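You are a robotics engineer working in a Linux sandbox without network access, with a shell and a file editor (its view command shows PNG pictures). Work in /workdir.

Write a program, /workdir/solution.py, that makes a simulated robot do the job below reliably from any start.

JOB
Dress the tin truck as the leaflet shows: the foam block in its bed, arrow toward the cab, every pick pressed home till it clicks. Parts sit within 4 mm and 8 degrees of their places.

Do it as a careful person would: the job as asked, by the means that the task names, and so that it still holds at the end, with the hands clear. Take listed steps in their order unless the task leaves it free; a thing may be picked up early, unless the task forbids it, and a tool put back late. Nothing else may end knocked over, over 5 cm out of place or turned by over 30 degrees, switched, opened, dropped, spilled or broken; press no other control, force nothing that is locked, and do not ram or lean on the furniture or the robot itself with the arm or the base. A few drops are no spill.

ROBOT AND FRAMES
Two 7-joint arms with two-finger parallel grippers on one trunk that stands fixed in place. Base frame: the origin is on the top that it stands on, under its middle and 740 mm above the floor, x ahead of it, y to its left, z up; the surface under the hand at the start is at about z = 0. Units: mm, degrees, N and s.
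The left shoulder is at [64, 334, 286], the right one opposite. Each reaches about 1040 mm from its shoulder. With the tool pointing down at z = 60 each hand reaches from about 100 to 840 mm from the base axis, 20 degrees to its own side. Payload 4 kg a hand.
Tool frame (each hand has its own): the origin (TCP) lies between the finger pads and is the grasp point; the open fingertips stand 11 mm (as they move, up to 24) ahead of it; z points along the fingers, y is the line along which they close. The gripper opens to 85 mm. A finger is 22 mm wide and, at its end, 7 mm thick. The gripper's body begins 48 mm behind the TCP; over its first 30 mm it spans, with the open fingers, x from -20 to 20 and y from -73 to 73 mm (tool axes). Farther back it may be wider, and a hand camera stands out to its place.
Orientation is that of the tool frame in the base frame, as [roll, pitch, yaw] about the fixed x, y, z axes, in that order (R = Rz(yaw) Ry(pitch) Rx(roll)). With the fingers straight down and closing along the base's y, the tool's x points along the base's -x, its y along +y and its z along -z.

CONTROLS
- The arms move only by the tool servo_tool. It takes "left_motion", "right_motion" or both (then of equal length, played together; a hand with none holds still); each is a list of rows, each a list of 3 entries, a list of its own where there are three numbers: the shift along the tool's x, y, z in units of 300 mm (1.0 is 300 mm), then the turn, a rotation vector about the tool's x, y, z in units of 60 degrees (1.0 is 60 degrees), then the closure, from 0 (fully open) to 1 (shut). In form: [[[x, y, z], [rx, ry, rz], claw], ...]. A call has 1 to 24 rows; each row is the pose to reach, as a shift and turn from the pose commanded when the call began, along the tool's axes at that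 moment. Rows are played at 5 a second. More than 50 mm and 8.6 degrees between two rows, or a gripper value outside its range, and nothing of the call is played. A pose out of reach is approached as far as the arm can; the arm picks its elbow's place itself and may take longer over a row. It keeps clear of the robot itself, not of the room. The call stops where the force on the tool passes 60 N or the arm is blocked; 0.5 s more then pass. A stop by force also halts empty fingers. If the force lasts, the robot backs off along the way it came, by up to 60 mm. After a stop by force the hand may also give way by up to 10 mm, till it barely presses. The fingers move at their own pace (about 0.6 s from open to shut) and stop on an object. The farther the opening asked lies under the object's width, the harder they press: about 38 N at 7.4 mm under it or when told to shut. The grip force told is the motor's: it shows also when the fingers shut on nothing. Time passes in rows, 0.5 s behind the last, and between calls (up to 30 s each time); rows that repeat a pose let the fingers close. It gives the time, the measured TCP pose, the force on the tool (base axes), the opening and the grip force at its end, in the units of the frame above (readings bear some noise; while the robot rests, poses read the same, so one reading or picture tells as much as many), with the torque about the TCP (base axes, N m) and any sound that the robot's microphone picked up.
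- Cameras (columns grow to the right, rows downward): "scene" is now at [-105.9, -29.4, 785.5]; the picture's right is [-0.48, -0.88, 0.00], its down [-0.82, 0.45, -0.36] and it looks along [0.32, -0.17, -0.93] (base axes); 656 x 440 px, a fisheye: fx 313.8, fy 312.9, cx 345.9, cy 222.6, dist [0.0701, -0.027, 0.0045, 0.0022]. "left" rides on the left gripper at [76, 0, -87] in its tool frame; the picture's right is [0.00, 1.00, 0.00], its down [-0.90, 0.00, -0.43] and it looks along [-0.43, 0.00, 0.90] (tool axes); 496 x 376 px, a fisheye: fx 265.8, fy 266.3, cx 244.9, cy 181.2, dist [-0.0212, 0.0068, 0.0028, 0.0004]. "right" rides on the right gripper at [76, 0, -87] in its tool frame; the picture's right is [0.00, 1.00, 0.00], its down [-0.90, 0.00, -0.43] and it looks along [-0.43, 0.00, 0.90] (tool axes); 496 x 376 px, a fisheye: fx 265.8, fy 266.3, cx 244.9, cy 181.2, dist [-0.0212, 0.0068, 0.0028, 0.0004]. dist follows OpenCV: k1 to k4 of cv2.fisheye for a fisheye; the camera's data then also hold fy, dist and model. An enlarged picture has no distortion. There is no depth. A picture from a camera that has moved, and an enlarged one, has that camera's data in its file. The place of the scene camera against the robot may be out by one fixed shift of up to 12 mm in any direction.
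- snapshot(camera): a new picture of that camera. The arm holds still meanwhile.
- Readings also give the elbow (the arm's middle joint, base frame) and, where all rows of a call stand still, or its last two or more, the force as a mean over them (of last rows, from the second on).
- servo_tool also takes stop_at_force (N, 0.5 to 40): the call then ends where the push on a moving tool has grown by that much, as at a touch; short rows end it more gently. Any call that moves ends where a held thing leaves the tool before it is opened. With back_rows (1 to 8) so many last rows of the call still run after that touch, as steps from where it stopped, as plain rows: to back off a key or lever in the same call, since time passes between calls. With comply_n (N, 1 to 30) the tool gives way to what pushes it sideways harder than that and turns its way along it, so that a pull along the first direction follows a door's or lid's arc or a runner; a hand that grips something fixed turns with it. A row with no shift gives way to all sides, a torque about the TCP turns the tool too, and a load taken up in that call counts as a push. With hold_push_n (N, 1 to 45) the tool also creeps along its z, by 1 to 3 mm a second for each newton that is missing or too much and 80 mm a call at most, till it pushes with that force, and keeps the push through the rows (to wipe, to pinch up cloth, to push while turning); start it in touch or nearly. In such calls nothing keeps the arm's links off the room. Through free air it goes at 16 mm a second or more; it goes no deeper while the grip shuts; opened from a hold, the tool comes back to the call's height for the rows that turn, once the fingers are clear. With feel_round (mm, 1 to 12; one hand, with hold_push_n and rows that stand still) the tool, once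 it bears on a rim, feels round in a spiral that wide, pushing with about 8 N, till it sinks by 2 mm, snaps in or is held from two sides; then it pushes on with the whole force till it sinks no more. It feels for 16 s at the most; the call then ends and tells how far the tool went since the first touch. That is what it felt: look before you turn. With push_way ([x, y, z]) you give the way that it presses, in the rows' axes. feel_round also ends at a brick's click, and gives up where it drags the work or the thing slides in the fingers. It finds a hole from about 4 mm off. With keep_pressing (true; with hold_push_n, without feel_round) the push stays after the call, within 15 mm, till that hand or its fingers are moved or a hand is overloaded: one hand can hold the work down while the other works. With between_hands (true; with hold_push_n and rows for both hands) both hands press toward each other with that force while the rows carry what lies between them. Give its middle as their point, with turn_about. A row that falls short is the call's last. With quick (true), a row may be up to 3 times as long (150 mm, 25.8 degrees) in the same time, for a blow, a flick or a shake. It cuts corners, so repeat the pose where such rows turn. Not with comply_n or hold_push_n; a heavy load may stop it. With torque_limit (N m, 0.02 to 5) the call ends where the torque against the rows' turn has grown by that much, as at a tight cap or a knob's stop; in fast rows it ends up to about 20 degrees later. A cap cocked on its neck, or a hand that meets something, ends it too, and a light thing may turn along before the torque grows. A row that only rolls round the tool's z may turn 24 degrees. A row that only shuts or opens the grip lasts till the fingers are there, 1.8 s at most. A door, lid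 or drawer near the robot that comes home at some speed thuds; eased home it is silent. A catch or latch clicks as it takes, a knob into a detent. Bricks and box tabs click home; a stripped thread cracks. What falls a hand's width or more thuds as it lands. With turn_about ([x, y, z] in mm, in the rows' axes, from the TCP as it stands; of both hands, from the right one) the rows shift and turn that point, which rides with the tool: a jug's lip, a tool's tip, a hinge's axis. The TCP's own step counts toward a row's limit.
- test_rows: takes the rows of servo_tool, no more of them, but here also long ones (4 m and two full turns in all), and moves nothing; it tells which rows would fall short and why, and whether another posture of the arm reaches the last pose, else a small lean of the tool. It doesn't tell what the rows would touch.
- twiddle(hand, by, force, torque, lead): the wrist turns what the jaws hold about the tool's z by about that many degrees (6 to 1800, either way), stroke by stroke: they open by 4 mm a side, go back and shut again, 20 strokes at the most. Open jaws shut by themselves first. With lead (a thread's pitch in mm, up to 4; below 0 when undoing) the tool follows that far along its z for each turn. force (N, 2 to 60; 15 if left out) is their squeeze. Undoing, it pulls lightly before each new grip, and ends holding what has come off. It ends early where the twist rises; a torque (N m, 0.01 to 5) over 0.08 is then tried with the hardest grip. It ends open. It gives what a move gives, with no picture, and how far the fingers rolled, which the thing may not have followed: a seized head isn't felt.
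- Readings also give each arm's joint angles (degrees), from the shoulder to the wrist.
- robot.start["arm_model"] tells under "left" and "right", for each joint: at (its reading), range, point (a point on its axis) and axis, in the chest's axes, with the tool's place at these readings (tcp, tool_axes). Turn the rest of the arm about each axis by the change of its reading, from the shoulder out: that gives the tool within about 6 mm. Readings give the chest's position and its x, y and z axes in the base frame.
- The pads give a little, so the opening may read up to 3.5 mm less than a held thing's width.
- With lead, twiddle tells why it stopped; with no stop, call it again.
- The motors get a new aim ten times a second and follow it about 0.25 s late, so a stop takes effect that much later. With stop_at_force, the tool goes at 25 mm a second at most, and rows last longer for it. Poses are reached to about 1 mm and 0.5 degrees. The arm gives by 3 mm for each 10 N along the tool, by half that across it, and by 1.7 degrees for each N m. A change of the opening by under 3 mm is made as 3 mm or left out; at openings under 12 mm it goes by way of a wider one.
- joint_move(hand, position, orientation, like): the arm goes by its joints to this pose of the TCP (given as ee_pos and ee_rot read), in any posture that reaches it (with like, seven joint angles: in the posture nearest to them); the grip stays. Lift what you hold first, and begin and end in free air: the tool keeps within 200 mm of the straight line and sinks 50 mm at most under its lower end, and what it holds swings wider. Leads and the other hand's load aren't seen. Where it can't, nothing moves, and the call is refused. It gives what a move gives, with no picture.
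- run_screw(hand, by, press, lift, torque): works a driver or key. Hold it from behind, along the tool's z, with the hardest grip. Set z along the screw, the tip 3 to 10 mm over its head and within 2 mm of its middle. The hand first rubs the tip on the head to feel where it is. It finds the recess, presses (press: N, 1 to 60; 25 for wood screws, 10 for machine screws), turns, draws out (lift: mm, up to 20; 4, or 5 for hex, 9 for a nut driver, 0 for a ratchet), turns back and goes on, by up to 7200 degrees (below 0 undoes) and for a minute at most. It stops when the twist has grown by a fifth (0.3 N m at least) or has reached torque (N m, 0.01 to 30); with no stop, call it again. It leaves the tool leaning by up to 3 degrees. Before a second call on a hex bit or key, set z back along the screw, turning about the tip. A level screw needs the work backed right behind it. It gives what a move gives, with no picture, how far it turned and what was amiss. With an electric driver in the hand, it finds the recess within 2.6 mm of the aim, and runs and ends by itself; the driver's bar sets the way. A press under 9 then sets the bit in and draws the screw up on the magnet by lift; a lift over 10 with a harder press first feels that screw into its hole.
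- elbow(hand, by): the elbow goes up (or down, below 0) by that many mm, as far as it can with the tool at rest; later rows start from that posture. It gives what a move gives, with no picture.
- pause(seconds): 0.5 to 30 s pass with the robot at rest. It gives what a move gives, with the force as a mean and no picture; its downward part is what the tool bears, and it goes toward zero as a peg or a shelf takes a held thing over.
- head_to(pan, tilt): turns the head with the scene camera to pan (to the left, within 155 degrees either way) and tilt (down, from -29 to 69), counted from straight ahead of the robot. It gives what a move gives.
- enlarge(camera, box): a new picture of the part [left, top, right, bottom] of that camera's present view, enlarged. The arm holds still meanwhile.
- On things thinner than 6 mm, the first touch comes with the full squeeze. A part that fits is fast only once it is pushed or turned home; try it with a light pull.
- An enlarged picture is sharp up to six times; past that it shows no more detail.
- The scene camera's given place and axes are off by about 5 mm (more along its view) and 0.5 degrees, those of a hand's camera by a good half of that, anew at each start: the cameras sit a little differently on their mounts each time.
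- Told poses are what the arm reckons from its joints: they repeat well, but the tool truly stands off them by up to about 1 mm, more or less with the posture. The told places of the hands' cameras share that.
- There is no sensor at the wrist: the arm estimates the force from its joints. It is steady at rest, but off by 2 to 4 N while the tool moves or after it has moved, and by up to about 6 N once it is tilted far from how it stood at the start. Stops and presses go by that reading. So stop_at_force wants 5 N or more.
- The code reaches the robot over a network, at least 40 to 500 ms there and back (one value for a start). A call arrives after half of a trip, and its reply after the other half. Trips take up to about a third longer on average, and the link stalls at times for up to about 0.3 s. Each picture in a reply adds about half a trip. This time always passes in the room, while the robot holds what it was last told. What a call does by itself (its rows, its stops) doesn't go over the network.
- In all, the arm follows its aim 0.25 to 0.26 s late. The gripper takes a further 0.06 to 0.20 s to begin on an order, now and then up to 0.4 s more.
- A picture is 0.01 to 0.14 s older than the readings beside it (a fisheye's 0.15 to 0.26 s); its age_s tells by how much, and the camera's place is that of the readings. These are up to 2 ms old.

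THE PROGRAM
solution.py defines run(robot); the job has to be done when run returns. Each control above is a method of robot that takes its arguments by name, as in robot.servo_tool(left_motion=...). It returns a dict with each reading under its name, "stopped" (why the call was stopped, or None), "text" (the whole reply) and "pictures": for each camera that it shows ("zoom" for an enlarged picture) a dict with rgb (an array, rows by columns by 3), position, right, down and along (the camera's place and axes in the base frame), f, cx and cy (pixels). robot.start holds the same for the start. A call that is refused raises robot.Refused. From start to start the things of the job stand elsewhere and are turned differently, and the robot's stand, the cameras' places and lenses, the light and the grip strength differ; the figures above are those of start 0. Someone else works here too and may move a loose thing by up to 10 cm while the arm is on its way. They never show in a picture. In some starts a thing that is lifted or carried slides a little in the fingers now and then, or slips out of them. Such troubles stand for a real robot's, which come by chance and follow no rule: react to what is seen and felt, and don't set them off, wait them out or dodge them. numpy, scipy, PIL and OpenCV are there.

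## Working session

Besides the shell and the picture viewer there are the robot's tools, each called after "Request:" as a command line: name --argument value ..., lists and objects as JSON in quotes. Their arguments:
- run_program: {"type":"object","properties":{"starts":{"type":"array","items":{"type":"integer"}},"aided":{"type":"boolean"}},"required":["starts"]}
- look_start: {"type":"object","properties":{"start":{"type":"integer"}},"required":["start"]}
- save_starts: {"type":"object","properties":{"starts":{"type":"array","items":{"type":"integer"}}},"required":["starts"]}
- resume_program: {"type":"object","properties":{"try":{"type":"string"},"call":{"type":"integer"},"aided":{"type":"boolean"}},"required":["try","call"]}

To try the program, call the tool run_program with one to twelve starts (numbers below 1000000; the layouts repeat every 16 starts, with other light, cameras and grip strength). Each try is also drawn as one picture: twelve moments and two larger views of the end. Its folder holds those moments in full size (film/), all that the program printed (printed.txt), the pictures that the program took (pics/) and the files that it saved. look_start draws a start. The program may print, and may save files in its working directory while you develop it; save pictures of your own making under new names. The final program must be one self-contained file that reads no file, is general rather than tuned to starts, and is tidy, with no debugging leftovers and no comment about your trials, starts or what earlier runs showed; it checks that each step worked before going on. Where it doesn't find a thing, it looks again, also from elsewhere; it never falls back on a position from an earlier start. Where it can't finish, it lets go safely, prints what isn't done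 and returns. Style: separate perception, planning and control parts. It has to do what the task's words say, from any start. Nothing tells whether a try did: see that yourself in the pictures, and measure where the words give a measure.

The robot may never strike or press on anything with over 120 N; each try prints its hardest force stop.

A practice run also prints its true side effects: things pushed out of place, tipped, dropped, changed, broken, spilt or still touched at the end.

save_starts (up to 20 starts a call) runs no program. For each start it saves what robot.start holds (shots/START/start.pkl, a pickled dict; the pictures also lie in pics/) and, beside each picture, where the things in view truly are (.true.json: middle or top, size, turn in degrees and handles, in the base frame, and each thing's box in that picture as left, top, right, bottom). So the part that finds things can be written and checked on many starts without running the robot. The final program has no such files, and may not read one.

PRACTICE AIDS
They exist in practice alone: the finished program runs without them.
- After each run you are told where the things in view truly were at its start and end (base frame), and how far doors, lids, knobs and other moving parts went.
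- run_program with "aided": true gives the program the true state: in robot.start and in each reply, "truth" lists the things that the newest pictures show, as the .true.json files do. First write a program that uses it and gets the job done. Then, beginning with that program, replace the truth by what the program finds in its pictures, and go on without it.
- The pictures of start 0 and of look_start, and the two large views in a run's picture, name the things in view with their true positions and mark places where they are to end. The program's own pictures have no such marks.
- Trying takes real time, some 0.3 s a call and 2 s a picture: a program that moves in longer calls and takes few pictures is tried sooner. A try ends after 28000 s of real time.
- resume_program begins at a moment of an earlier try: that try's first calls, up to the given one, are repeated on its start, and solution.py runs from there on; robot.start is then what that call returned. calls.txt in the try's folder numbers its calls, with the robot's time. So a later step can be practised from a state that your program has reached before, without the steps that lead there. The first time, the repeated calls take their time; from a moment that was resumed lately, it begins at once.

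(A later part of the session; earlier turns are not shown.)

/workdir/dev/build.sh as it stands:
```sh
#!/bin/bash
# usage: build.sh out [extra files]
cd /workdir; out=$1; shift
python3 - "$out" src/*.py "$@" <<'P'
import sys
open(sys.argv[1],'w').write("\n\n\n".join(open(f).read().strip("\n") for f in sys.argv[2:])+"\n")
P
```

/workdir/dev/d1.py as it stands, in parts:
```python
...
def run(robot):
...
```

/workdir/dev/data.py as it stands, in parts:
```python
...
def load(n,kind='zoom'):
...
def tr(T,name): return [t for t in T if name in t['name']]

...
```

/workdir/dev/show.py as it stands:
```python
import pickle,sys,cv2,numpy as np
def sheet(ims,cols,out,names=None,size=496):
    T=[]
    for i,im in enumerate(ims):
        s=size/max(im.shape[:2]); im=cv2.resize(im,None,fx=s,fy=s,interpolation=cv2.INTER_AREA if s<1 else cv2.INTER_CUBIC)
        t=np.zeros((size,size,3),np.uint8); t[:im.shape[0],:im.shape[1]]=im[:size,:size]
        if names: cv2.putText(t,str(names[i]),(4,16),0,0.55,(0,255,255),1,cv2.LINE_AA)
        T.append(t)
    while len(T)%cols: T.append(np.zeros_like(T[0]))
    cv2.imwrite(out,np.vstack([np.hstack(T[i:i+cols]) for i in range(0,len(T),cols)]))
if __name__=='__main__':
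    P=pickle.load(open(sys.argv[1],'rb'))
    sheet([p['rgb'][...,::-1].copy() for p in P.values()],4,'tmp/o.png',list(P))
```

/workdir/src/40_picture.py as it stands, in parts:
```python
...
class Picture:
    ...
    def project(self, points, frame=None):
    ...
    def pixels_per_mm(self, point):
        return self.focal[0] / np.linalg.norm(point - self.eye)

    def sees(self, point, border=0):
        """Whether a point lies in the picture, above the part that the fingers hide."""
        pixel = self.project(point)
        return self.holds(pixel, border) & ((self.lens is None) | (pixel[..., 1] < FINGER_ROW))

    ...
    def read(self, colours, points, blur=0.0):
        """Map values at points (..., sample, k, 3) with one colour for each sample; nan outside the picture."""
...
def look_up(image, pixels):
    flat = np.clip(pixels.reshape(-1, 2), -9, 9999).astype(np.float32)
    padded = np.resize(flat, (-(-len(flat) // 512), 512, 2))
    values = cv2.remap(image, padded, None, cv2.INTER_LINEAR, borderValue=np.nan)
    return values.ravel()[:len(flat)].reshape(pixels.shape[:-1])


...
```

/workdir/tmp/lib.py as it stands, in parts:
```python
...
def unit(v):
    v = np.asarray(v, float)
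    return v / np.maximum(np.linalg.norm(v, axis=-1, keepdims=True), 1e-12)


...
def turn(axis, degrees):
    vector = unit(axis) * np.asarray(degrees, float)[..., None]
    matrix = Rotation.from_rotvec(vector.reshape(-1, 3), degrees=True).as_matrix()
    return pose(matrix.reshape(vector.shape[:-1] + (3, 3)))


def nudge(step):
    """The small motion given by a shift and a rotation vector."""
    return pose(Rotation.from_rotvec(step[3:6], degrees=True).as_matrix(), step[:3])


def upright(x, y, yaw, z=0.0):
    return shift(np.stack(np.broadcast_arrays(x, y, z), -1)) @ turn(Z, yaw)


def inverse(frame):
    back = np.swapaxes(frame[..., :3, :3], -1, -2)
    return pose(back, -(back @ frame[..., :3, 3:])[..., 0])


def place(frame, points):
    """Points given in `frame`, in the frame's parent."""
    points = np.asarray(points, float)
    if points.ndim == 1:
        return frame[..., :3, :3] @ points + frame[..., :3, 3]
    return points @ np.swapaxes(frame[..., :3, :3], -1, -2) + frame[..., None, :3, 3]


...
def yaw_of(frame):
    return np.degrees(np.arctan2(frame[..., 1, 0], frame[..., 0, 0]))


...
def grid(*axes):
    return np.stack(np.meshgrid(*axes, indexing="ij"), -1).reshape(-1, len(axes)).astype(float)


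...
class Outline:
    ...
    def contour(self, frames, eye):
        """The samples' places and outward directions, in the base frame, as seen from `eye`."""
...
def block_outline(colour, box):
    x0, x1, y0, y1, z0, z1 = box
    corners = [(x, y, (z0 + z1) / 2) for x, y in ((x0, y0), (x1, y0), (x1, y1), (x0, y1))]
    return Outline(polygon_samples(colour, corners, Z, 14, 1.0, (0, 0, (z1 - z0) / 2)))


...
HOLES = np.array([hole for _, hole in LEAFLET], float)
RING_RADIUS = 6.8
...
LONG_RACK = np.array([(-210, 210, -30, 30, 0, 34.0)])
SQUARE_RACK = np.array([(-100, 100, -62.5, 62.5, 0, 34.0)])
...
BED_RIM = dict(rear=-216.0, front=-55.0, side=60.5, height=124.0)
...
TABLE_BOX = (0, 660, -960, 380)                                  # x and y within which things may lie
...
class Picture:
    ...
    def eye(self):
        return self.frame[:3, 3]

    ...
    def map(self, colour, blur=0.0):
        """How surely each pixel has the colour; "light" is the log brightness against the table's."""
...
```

View /workdir/tmp/o.png

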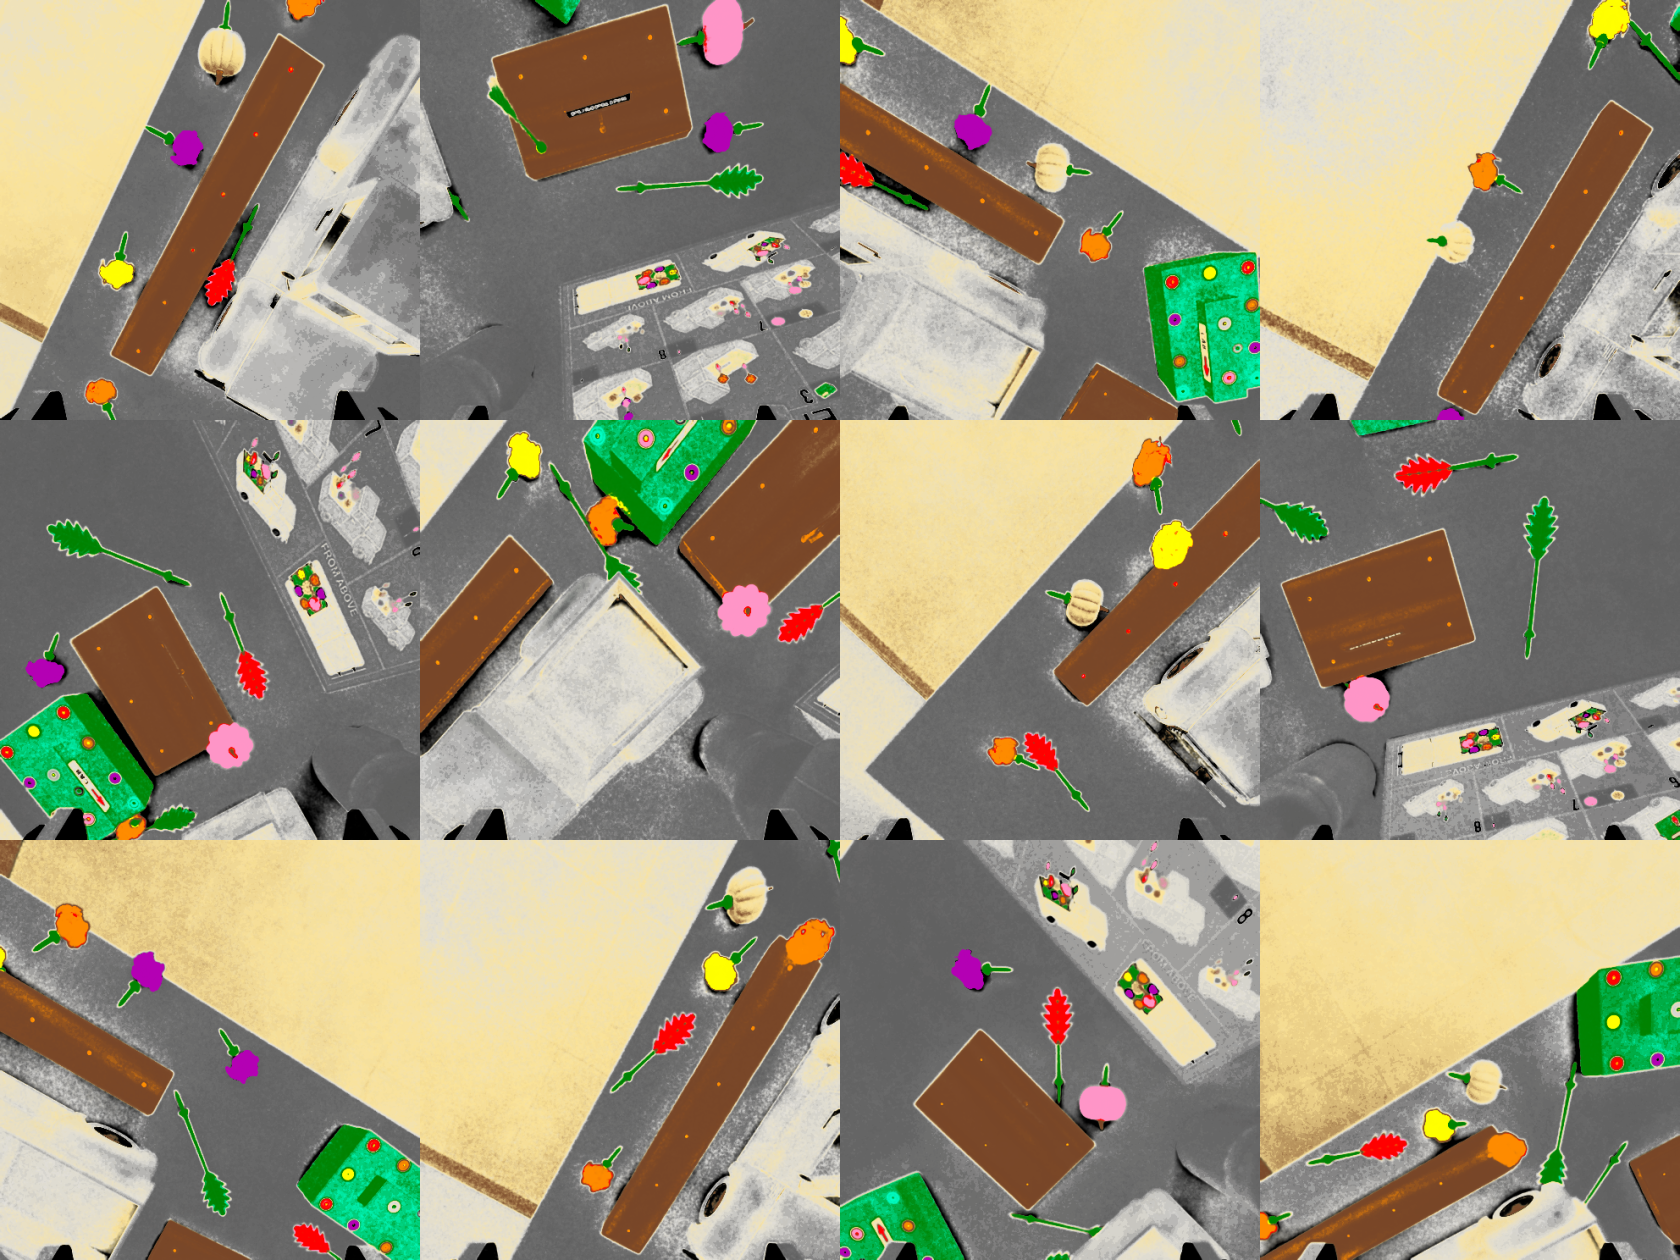

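```bash
cd /workdir; cat > src/42_large.py <<'E'
# =============================================================================
# Perception: the truck, the racks, the easel and the foam
# =============================================================================

MAP_CELL, MAP_X, MAP_Y = 5.0, np.arange(-200, 750, 5.0), np.arange(-1050, 450, 5.0)


def plan_view(pictures, colour, height):
    """A colour's map on a level plane, as a mean of the steepest views."""
    points = grid(MAP_X, MAP_Y, [height])
    total, weight = np.zeros(len(points)), np.full(len(points), 1e-4)
    for picture in pictures:
        share = picture.sees(points, 2) * unit(picture.eye - points)[:, 2] ** 12
        total += share * np.nan_to_num(look_up(picture.map(colour, 1), picture.project(points)))
        weight += share
    return (total / weight).reshape(len(MAP_X), len(MAP_Y)).astype(np.float32)


def best_rectangle(plan, length, width, allowed=True):
    """Where a filled rectangle stands out best from its surroundings, and how well."""
    reach = int(np.hypot(length, width) / 2 / MAP_CELL) + 5
    cells = grid(*[np.arange(-reach, reach + 1) * MAP_CELL] * 2, [0])
    best = (-1.0, None)
    for yaw in range(0, 180, 4):
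        over = (np.abs(place(turn(Z, -yaw), cells))[:, :2] - (length / 2, width / 2)).max(1)
        inside, round_it = over < 0, (over > 3) & (over < 20)
        kernel = (inside / inside.sum() - round_it / round_it.sum()).reshape(2 * reach + 1, -1)
        match = cv2.filter2D(plan, -1, kernel.astype(np.float32), borderType=cv2.BORDER_CONSTANT) * allowed
        i, j = np.unravel_index(match.argmax(), match.shape)
        best = max(best, (float(match[i, j]), upright(MAP_X[i], MAP_Y[j], yaw)), key=lambda item: item[0])
    return best


def settle(score, frame, reach, swing, rounds=4):
    """Shift and turn an upright frame to where `score` is highest."""
    steps = grid(*[np.linspace(-1, 1, 7)] * 3)
    for _ in range(rounds):
        frames = frame @ upright(*(steps * (reach, reach, swing)).T)
        scores = score(frames)
        frame, reach, swing = frames[scores.argmax()], reach * 0.45, swing * 0.45
    return frame, float(scores.max())


def edge_values(outline, frames, picture, inset):
    """The colours' values just inside and just outside an outline."""
    points, normals = outline.contour(frames, picture.eye)
    inset = np.broadcast_to(inset, outline.slack.shape)[:, None]
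    pairs = points[..., None, :] + normals[..., None, :] * (inset * (-1, 1))[..., None]
    blur = 0.6 * inset.min() * picture.pixels_per_mm(points.reshape(-1, 3).mean(0))
    return np.moveaxis(picture.read(outline.colour, pairs, blur), -1, 0)


def outline_score(outline, pictures, inset):
    def score(frames):
        contrasts = np.concatenate([np.subtract(*edge_values(outline, frames, picture, inset))
                                    for picture in pictures], -1)
        return np.nansum(contrasts, -1) / max(20, np.isfinite(contrasts).sum(-1).mean())
    return score


def find_rack(pictures, box, allowed=True):
    match, frame = best_rectangle(plan_view(pictures, "wood", box[5]), 2 * box[1], 2 * box[3], allowed)
    if match < 0.5:
        return None
    close = [picture for picture in pictures if picture.lens is None]
    return settle(outline_score(block_outline("wood", box), close, 3.0), frame, 9, 4)[0]


def rim_score(pictures, width):
    """How much brighter the bed's rim is than what lies to either side of it."""
    rear, front, side, height = BED_RIM.values()
    runs = [np.linspace(a, b, 24) for a, b in (((rear + 6, -side, height), (front, -side, height)),
                                               ((rear + 6, side, height), (front, side, height)),
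                                               ((rear, 6 - side, height), (rear, side - 6, height)))]
    points = np.vstack([run[:, None] + width * np.outer((0, -1, 1), across) for run, across in zip(runs, (Y, Y, X))])

    def score(frames):
        total, count = 0.0, 0.0
        for picture in pictures:
            places = place(frames, points.reshape(-1, 3)).reshape(len(frames), 3, -1, 3, 3)
            blur = 0.3 * width * picture.pixels_per_mm(places[0, 0, 0, 0])
            light = look_up(picture.map("light", blur), picture.project(places))
            ridge = np.minimum(light[..., :1] - light[..., 1:], 0.25)
            ridge = 0.75 * ridge.min(-1) + 0.25 * ridge.max(-1)
            total, count = total + np.nansum(ridge, (1, 2)), count + np.isfinite(ridge).sum((1, 2))
        return total / np.maximum(count, 72)
    return score


def find_truck(pictures):
    """The truck's frame: on the table under its middle, x toward the cab."""
    on_table = (MAP_X[:, None] > TABLE_BOX[0] + 100) & (MAP_X[:, None] < TABLE_BOX[1] - 150)
    match, frame = best_rectangle(plan_view(pictures, "white", 90), 425, 175, on_table)
    if match < 0.25:
        return None
    close = [picture for picture in pictures if picture.lens is None]
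    tries = [settle(rim_score(close, 5.0), frame @ upright(x, y, flip), 9, 4, 2)
             for flip in (0, 180) for x in (-16, 0, 16) for y in (-14, 0, 14)]
    return settle(rim_score(close, 3.5), max(tries, key=lambda item: item[1])[0], 3, 1.5, 3)[0]


def find_easel(pictures):
    """The frame of the leaflet's easel: at the middle of its foot, x toward its reader."""
    along, up = np.linspace(-200, 200, 30), np.array([-0.44, 0, 0.9])
    edges = [(y * Y, up) for y in along] + [(side * Y * 210 + up * h, -side * Y)
                                            for side in (-1, 1) for h in np.linspace(10, 200, 12)]

    def scorer(inset):
        points = np.array([(point + inset * inward, point - inset * inward) for point, inward in edges])

        def score(frames):
            total = 0.0
            for picture in pictures:
                places = place(frames, points.reshape(-1, 3)).reshape(len(frames), -1, 2, 3)
                light = look_up(picture.map("light", inset / 4), picture.project(places))
                step = np.clip(light[..., 0] - light[..., 1], -0.4, 0.4) * picture.sees(places[..., 0, :])
                total = total + np.nansum(step, -1)
            return total / len(edges) / len(pictures)
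        return score

    pictures = [picture for picture in pictures if picture.lens is not None and picture.eye[1] < -250
                and picture.eye[0] < 350]
    frames = upright(*grid(np.arange(-20, 230, 12), np.arange(-760, -520, 16), range(-12, 13, 4)).T)
    frame, match = settle(scorer(5.0), frames[scorer(12.0)(frames).argmax()], 14, 4)
    return frame if match > 0.06 else None


def find_foam(pictures):
    """A first idea of the foam's frame; its ends may be swapped."""
    plan = plan_view(pictures, "foam", 70) + plan_view(pictures, "stem", 70)
    match, frame = best_rectangle(plan, 162, 107)
    return frame if match > 0.45 else None


def find_ring(picture, centre, frame, reach):
    """The pixel at the middle of a hole's ring that lies within `reach` of `centre`, or None."""
    scale = 4.0 if reach < 6 else 2.5
    half = int((reach + 9) * scale)
    offsets = grid(*[(np.arange(2 * half + 1) - half) / scale] * 2)[:, ::-1].reshape(2 * half + 1, -1, 2)
    plane = frame[:3, :2].T
    if not picture.sees(centre, 8):
        return None
    patch = cv2.remap(picture.rgb, picture.project(centre + offsets @ plane).astype(np.float32), None,
                      cv2.INTER_CUBIC, borderMode=cv2.BORDER_REPLICATE).astype(np.float32)
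    logs, radius = np.log(patch + 8), np.linalg.norm(offsets, axis=-1)
    trim = slice(half - int(8.5 * scale), half + int(8.5 * scale) + 1)

    def mean_over(inner, outer, image=logs):
        band = np.clip((radius - inner) * scale + 0.5, 0, 1) * np.clip((outer - radius) * scale + 0.5, 0, 1)
        return cv2.filter2D(image, -1, (band[trim, trim] / band.sum()).astype(np.float32))

    ring = mean_over(3.8, 6.2)
    unevenness = np.sqrt(np.maximum(mean_over(3.8, 6.2, logs * logs) - ring ** 2, 0).sum(-1))
    match = (np.linalg.norm(ring - mean_over(7.2, 8.4), axis=-1) + 0.35 * (ring - mean_over(-1, 2.6)).sum(-1)
             - 2 * unevenness - 9 * (radius > reach))
    if match.max() < 0.35:
        return None
    middle = offsets.reshape(-1, 2)[match.argmax()]
    spokes, radii = turn(Z, np.arange(0, 360, 7.5))[:, :2, 0], np.arange(4.7, 8.8, 0.125)
    circle = np.column_stack([spokes, np.ones(len(spokes))])
    for _ in range(2):
        places = (middle + spokes[:, None] * radii[:, None]) * scale + half
        profile = cv2.remap(patch, places.astype(np.float32), None, cv2.INTER_LINEAR)
        change = np.median(profile[:, -6:].mean(1) - profile[:, :6].mean(1), axis=0)
        slope = np.maximum(np.diff(profile, axis=1) @ change, 0) ** 3
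        edge, weight = slope @ (radii[1:] + radii[:-1]) / 2 / (slope.sum(1) + 1e-9), np.ones(len(spokes))
        for _ in range(5):
            fit = np.linalg.lstsq(circle * weight[:, None], edge * weight, rcond=None)[0]
            weight = 1 / (1 + ((edge - circle @ fit) / 0.25) ** 2)
        middle = middle + fit[:2]
    if abs(fit[2] - RING_RADIUS) > 0.7 or np.median(np.abs(edge - circle @ fit)) > 0.2:
        return None
    return picture.project(centre + middle @ plane)


def find_rings(picture, foam, reach, holes=range(len(HOLES))):
    """The rings that are in view near their expected places, as {hole: pixel}."""
    pixels = {hole: find_ring(picture, place(foam, HOLES[hole]), foam, reach) for hole in holes}
    return {hole: pixel for hole, pixel in pixels.items() if pixel is not None}


def ring_misses(picture, rings, foam, frame=None):
    """In millimetres, how far the rings seen are from where the foam's frame puts them."""
    holes = place(foam, HOLES[list(rings)])
    miss = picture.project(holes, frame) - np.array(list(rings.values()))
    return miss.ravel() / picture.pixels_per_mm(holes[0])


def fit_foam(sightings, guess, slack=(20, 20, 20, 10, 10, 10)):
    """The foam's frame from (picture, rings) pairs, and the typical miss."""
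    def misses(step):
        return np.concatenate([ring_misses(picture, rings, guess @ nudge(step)) for picture, rings in sightings])

    step = least_squares(lambda step: np.append(misses(step) / 0.2, step / slack), np.zeros(6), loss="soft_l1").x
    return guess @ nudge(step), float(np.median(np.abs(misses(step))))


def locate_foam(picture, guess):
    """The foam's frame by its rings, from a rough guess whose ends may be swapped; None if they aren't there."""
    guess = max((guess, guess @ turn(Z, 180)), key=lambda frame: len(find_rings(picture, frame, 11)))
    for reach in (11, 4):
        rings = find_rings(picture, guess, reach)
        if len(rings) < 6:
            return None
        guess, miss = fit_foam([(picture, rings)], guess, (20, 20, 5, 1.5, 1.5, 10))
    return (guess, rings) if miss < 0.4 else None


def calibrate(sightings, foam):
    """Correct the mount of the camera that saw the resting foam from several sides.

    Gives the foam's frame and the typical miss.
    """
    def misses(steps):
        return np.concatenate([ring_misses(picture, rings, foam @ nudge(steps[:6]), picture.told @ nudge(steps[6:]))
                               for picture, rings in sightings])

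    slack = np.array([50, 50, 50, 3, 3, 20, 3, 3, 4, 0.4, 0.4, 0.4])
    steps = least_squares(lambda steps: np.append(misses(steps) / 1.5, steps / slack), np.zeros(12)).x
    sightings[0][0].camera.mount = nudge(steps[6:])
    return foam @ nudge(steps[:6]), float(np.sqrt(np.mean(misses(steps) ** 2)))
E
cat > tmp/t.py <<'E'
import sys,time; sys.path.insert(0,'/workdir/dev')
from data import *
def err(F,t,sym=360,off=None):
    if F is None: return 'NONE'
    if not t: return '?'+str(np.round([*F[:2,3],yaw_of(F)]))
    t=t[0]; G=upright(t['centre'][0],t['centre'][1],t['yaw']); G=G if off is None else G@off; D=inverse(G)@F
    return '(%.1f %.1f %.1f)'%(*D[:2,3],(yaw_of(D)+sym/2)%sym-sym/2)
for n in (map(int,sys.argv[1:]) if sys.argv[1:] else range(16,32)):
    P,T=load(n,'all'); t0=time.time()
    F=find_foam(P); p=min((p for p in P if p.lens is None),key=lambda p:np.abs(p.project(F[:3,3]+[0,0,85])-248).max()); r=locate_foam(p,F)
    print(n,'truck',err(find_truck(P),tr(T,'tin truck')),'long',err(find_rack(P,LONG_RACK[0]),tr(T,'long'),180),'sq',err(find_rack(P,SQUARE_RACK[0]),tr(T,'square'),180),'easel',err(find_easel(P),tr(T,'leaflet'),360,upright(0,-96.5,-90)),'foam',err(F,tr(T,'foam'),180),r and (err(r[0],tr(T,'foam')),len(r[1])),round(time.time()-t0,1))
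E
export OMP_NUM_THREADS=1 OPENBLAS_NUM_THREADS=1; python3 tmp/t.py
```

```text
16 truck (-784.9 235.8 90.5) long ?[ 511. -100.   89.] sq (2.8 2.1 0.2) easel (-0.8 2.9 0.1) foam (2.4 4.8 0.0) ('(-0.9 4.3 -0.4)', 12) 6.4
17 truck (-790.1 67.3 -91.5) long (-1.3 -0.6 0.1) sq (-0.9 -1.1 -0.8) easel (0.5 -3.7 -0.3) foam (-2.3 -2.8 -1.0) ('(-2.0 -2.5 -0.3)', 12) 6.8
18 truck (-790.1 211.5 91.2) long (-0.6 -2.9 -0.1) sq (-0.5 -1.9 -0.5) easel (2.8 -0.7 0.3) foam (-3.2 3.8 1.0) ('(-1.0 2.4 0.6)', 12) 7.1
19 truck (-785.1 67.3 -90.1) long (0.3 2.3 0.1) sq (0.2 1.6 -0.1) easel ?[  33. -628.    1.] foam (0.6 1.3 0.0) ('(0.3 -1.0 -0.1)', 12) 7.2
20 truck (-790.1 155.2 91.4) long (-1.1 -0.3 0.1) sq (-0.7 0.6 -0.2) easel (-1.6 -0.7 0.1) foam (3.9 1.3 -1.0) ('(-3.3 0.1 -0.1)', 12) 7.1
21 truck (-773.2 86.2 91.1) long (1.7 0.9 0.3) sq (1.9 -1.2 0.0) easel (0.4 -0.6 0.7) foam (2.1 -0.9 0.0) ('(0.7 1.7 0.7)', 12) 7.0
22 truck (-822.5 204.6 89.5) long ?[496. -90.  88.] sq (1.9 1.4 0.7) easel (-1.5 0.8 -0.5) foam (-6.2 -1.7 -1.0) ('(-3.7 -0.8 -0.7)', 12) 7.3
23 truck (-784.7 93.3 -90.7) long (3.0 1.8 -0.9) sq (4.0 0.3 0.7) easel (0.9 2.4 0.3) foam (10.1 1.5 -1.0) ('(3.1 1.9 -0.4)', 12) 6.8
24 truck (-789.7 92.8 -90.7) long ?[ 413. -102.   91.] sq (1.1 -6.3 0.4) easel (0.0 -6.3 0.2) foam (-0.5 -5.4 -1.0) ('(-0.1 -5.2 0.5)', 12) 7.1
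25 truck (-790.1 -53.1 -91.6) long ?[ 510. -100.   90.] sq (1.1 -0.4 0.3) easel (2.0 2.5 -0.2) foam (-2.0 -6.1 0.0) ('(-2.3 -1.2 -0.1)', 12) 6.6
26 truck (-793.1 162.2 91.6) long ?[510. -99.  91.] sq (-1.1 -2.3 0.2) easel (-42.4 11.7 0.7) foam (-1.9 -3.7 -3.0) ('(-3.8 -3.5 -0.4)', 12) 6.8
27 truck (1.1 0.3 -0.4) long (0.3 -1.1 -0.2) sq (1.3 -0.2 0.3) easel (-48.9 90.3 2.7) foam (1.8 2.2 -1.0) ('(-2.2 0.7 0.2)', 12) 6.5
28 truck (-794.1 69.9 91.6) long (-2.4 -2.4 0.1) sq (-2.3 1.0 -0.4) easel (-2.9 -2.4 0.3) foam (-2.4 -5.8 2.0) ('(-5.5 -1.2 -0.6)', 12) 6.4
29 truck (-1.0 -1.4 -0.1) long (2.2 1.8 0.9) sq (-1.1 -0.3 0.1) easel (1.4 -0.9 0.1) foam (-1.0 0.0 1.0) ('(-0.1 0.6 0.1)', 12) 6.2
30 truck (-786.1 209.4 91.7) long (-1.8 -6.3 -0.2) sq (5.4 2.0 -0.1) easel (-38.5 23.6 2.4) foam (-2.3 -7.3 -1.0) ('(-2.7 -6.0 -0.1)', 12) 6.7
31 truck (-788.2 -63.3 92.2) long ?[439. -24.  90.] sq (5.1 -3.9 0.9) easel (4.6 0.2 -0.3) foam (6.5 -8.7 -1.0) ('(-1.6 -5.4 -0.3)', 12) 6.4
```

```bash
cd /workdir; cat > tmp/t2.py <<'E'
import sys,time; sys.path.insert(0,'/workdir/dev')
from data import *
O=[]
for n in (26,27,30):
    P,T=load(n,'all')
    R=[np.clip(plan_view(P,'light',5)*200+100,0,255),plan_view(P,'grey',0)*255,plan_view(P,'white',90)*255]
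    O.append(np.hstack([cv2.resize(r[::-1,::-1],None,fx=2,fy=2) for r in R]))
cv2.imwrite('tmp/o.png',np.vstack(O))
E
python3 tmp/t2.py
```

```text
[ WARN:0@2.464] global loadsave.cpp:1063 imwrite_ Unsupported depth image for selected encoder is fallbacked to CV_8U.
```

View /workdir/tmp/o.png

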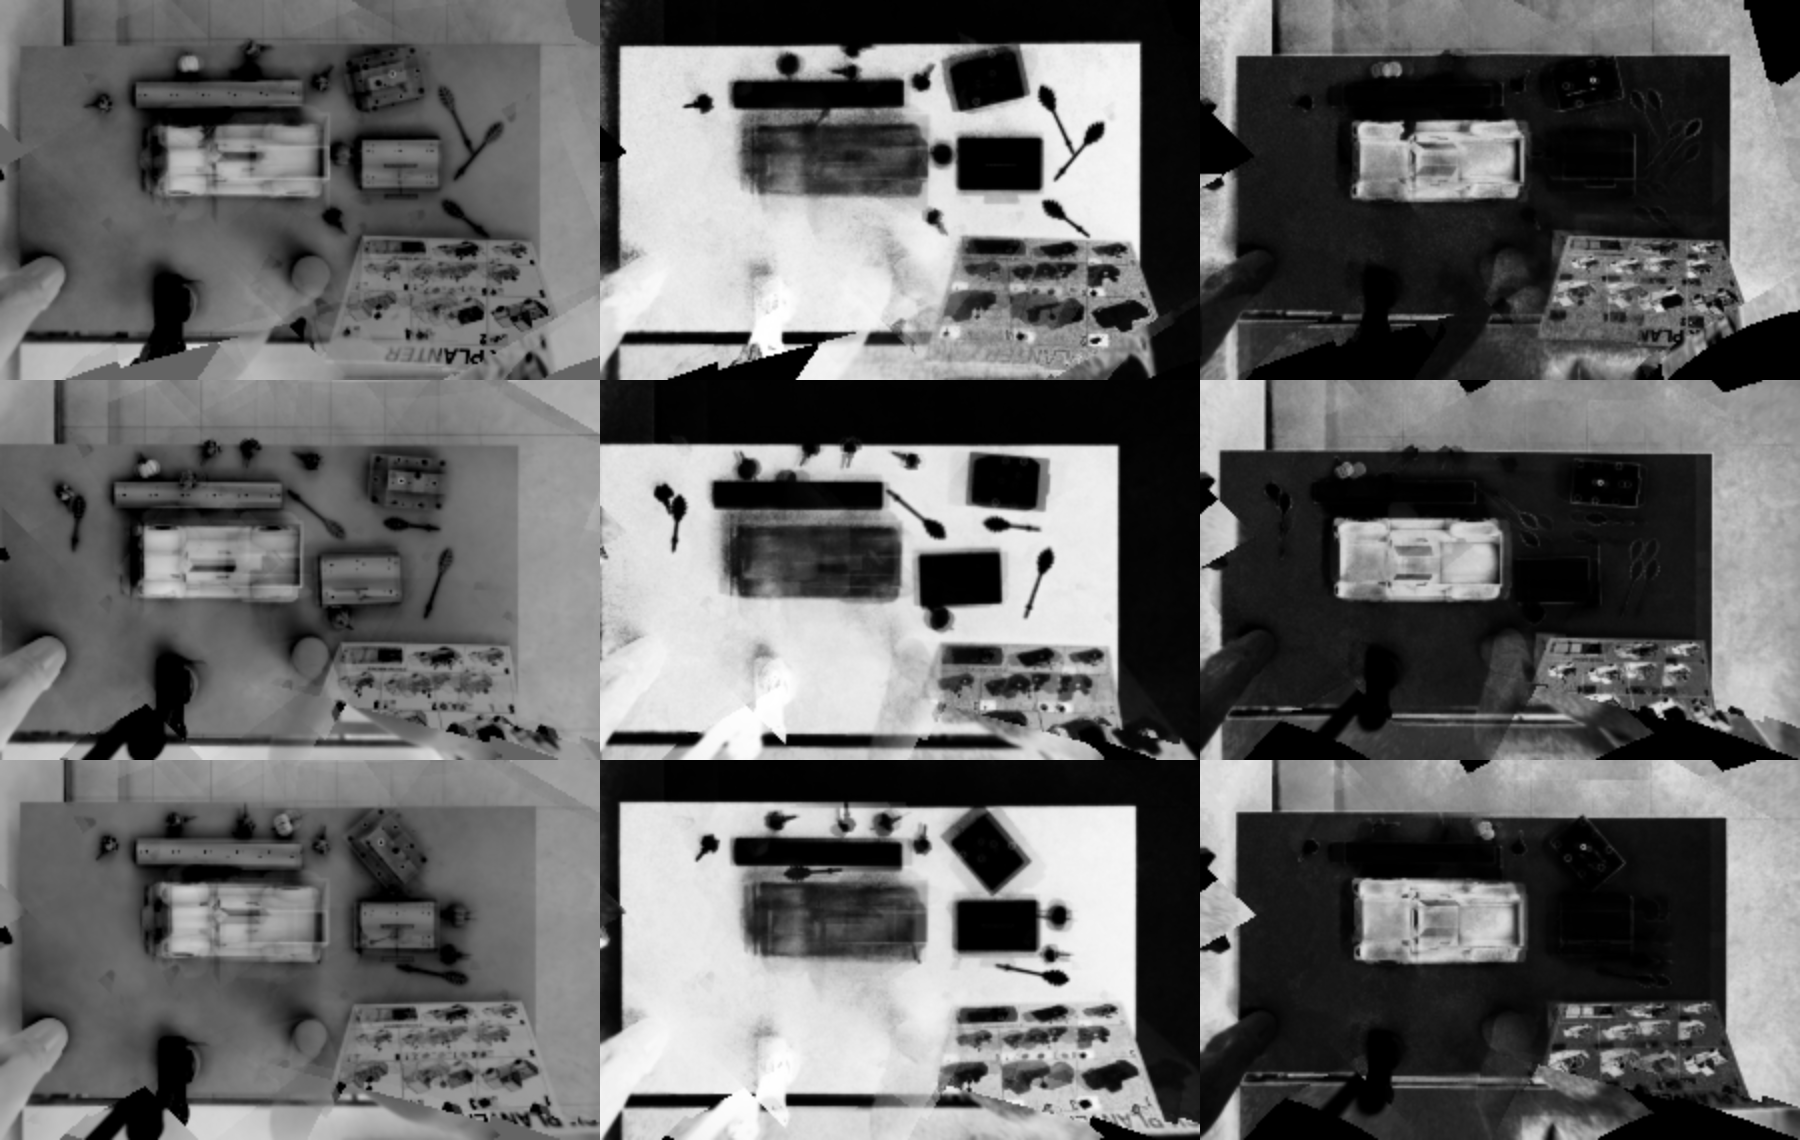

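```bash
cd /workdir; python3 - <<'E'
p='/workdir/src/42_large.py'; s=open(p).read()
s=s.replace('''def find_truck(pictures):
    """The truck's frame: on the table under its middle, x toward the cab."""
    on_table = (MAP_X[:, None] > TABLE_BOX[0] + 100) & (MAP_X[:, None] < TABLE_BOX[1] - 150)
    match, frame = best_rectangle(plan_view(pictures, "white", 90), 425, 175, on_table)
''','''def find_table(pictures):
    """The table's edges (near x, far x, right y, left y)."""
    plan = plan_view(pictures, "grey", 0) - 0.3
    ahead, across = plan[:, (MAP_Y > -850) & (MAP_Y < 300)].mean(1), plan[(MAP_X > 150) & (MAP_X < 500)].mean(0)
    ahead, across = np.cumsum(ahead), np.cumsum(across)
    return np.array([-90, MAP_X[ahead.argmax()], MAP_Y[across.argmin()], MAP_Y[across.argmax()]]) + MAP_CELL / 2


def over_table(table, x, y, margin=0.0):
    return (x > table[0] + margin) & (x < table[1] - margin) & (y > table[2] + margin) & (y < table[3] - margin)


def find_truck(pictures, table):
    """The truck's frame: on the table under its middle, x toward the cab."""
    plan = plan_view(pictures, "white", 90) * (over_table(table, MAP_X[:, None], MAP_Y, 50) & (MAP_X[:, None] > 60))
    match, frame = best_rectangle(plan, 425, 175)
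''')
s=s.replace('''def best_rectangle(plan, length, width, allowed=True):''','''def best_rectangle(plan, length, width):''').replace(" * allowed\n","\n").replace("def find_rack(pictures, box, allowed=True):","def find_rack(pictures, box):").replace(", 2 * box[3], allowed)",", 2 * box[3])")
s=s.replace('''                light = look_up(picture.map("light", inset / 4), picture.project(places))
''','''                paper = picture.map("light", inset / 6) - 0.8 * picture.map("grey", inset / 6)
                light = look_up(paper, picture.project(places))
''').replace("-0.4, 0.4) * picture","-0.5, 0.5) * picture")
open(p,'w').write(s)
p='/workdir/src/30_things.py'; s=open(p).read()
s=s[:s.index('TABLE_BOX')]
open(p,'w').write(s)
E
sed -i 's/find_truck(P)/find_truck(P,tb)/; s/P,T=load(n,.all.); t0=time.time()/&; tb=find_table(P)/; s/print(n,.truck.,/print(n,tb,"truck",/; s/,.long.,err(find_rack.*.easel.,/,"easel",/; s/,.foam.,err(F.*$/)/' tmp/t.py; export OMP_NUM_THREADS=1 OPENBLAS_NUM_THREADS=1; python3 tmp/t.py
```

```text
16 [ -87.5  637.5 -897.5  397.5] truck (-0.4 4.0 0.1) easel (-1.4 4.5 0.5)
17 [ -87.5  537.5 -902.5  397.5] truck (-0.6 -1.4 0.2) easel (0.0 -4.2 -0.3)
18 [ -87.5  587.5 -902.5  397.5] truck (1.2 -1.6 0.2) easel (2.8 -0.7 0.3)
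19 [ -87.5  532.5 -902.5  402.5] truck (0.1 -0.6 -0.6) easel ?[  32. -628.    1.]
20 [ -87.5  582.5 -902.5  397.5] truck (-0.4 -1.4 -0.2) easel (-1.6 -1.7 0.1)
21 [ -87.5  637.5 -902.5  402.5] truck (1.9 1.4 0.9) easel (-0.2 -0.1 0.9)
22 [ -87.5  637.5 -897.5  397.5] truck (1.1 0.2 0.2) easel (-1.6 0.2 -0.3)
23 [ -87.5  532.5 -897.5  397.5] truck (3.5 3.7 0.0) easel (-0.6 3.2 0.6)
24 [ -87.5  537.5 -902.5  397.5] truck (0.1 -1.8 1.1) easel (-0.5 -6.2 0.2)
25 [ -87.5  637.5 -902.5  397.5] truck (0.8 1.1 -0.1) easel (0.8 4.6 0.5)
26 [ -87.5  637.5 -902.5  402.5] truck (-0.3 -2.9 -0.3) easel (-0.0 -1.6 0.5)
27 [ -87.5  587.5 -847.5  447.5] truck (1.1 0.3 -0.4) easel (-0.5 2.8 -0.3)
28 [ -87.5  537.5 -902.5  397.5] truck (-3.7 -3.3 -0.2) easel (-3.0 -1.7 0.2)
29 [ -87.5  582.5 -852.5  447.5] truck (-1.0 -1.4 -0.1) easel (1.8 -0.9 0.2)
30 [ -87.5  637.5 -892.5  397.5] truck (1.6 5.9 -0.0) easel (-1.0 6.7 -0.2)
31 [ -87.5  582.5 -897.5  397.5] truck (4.8 1.0 -0.0) easel (3.8 -1.1 -0.2)
```

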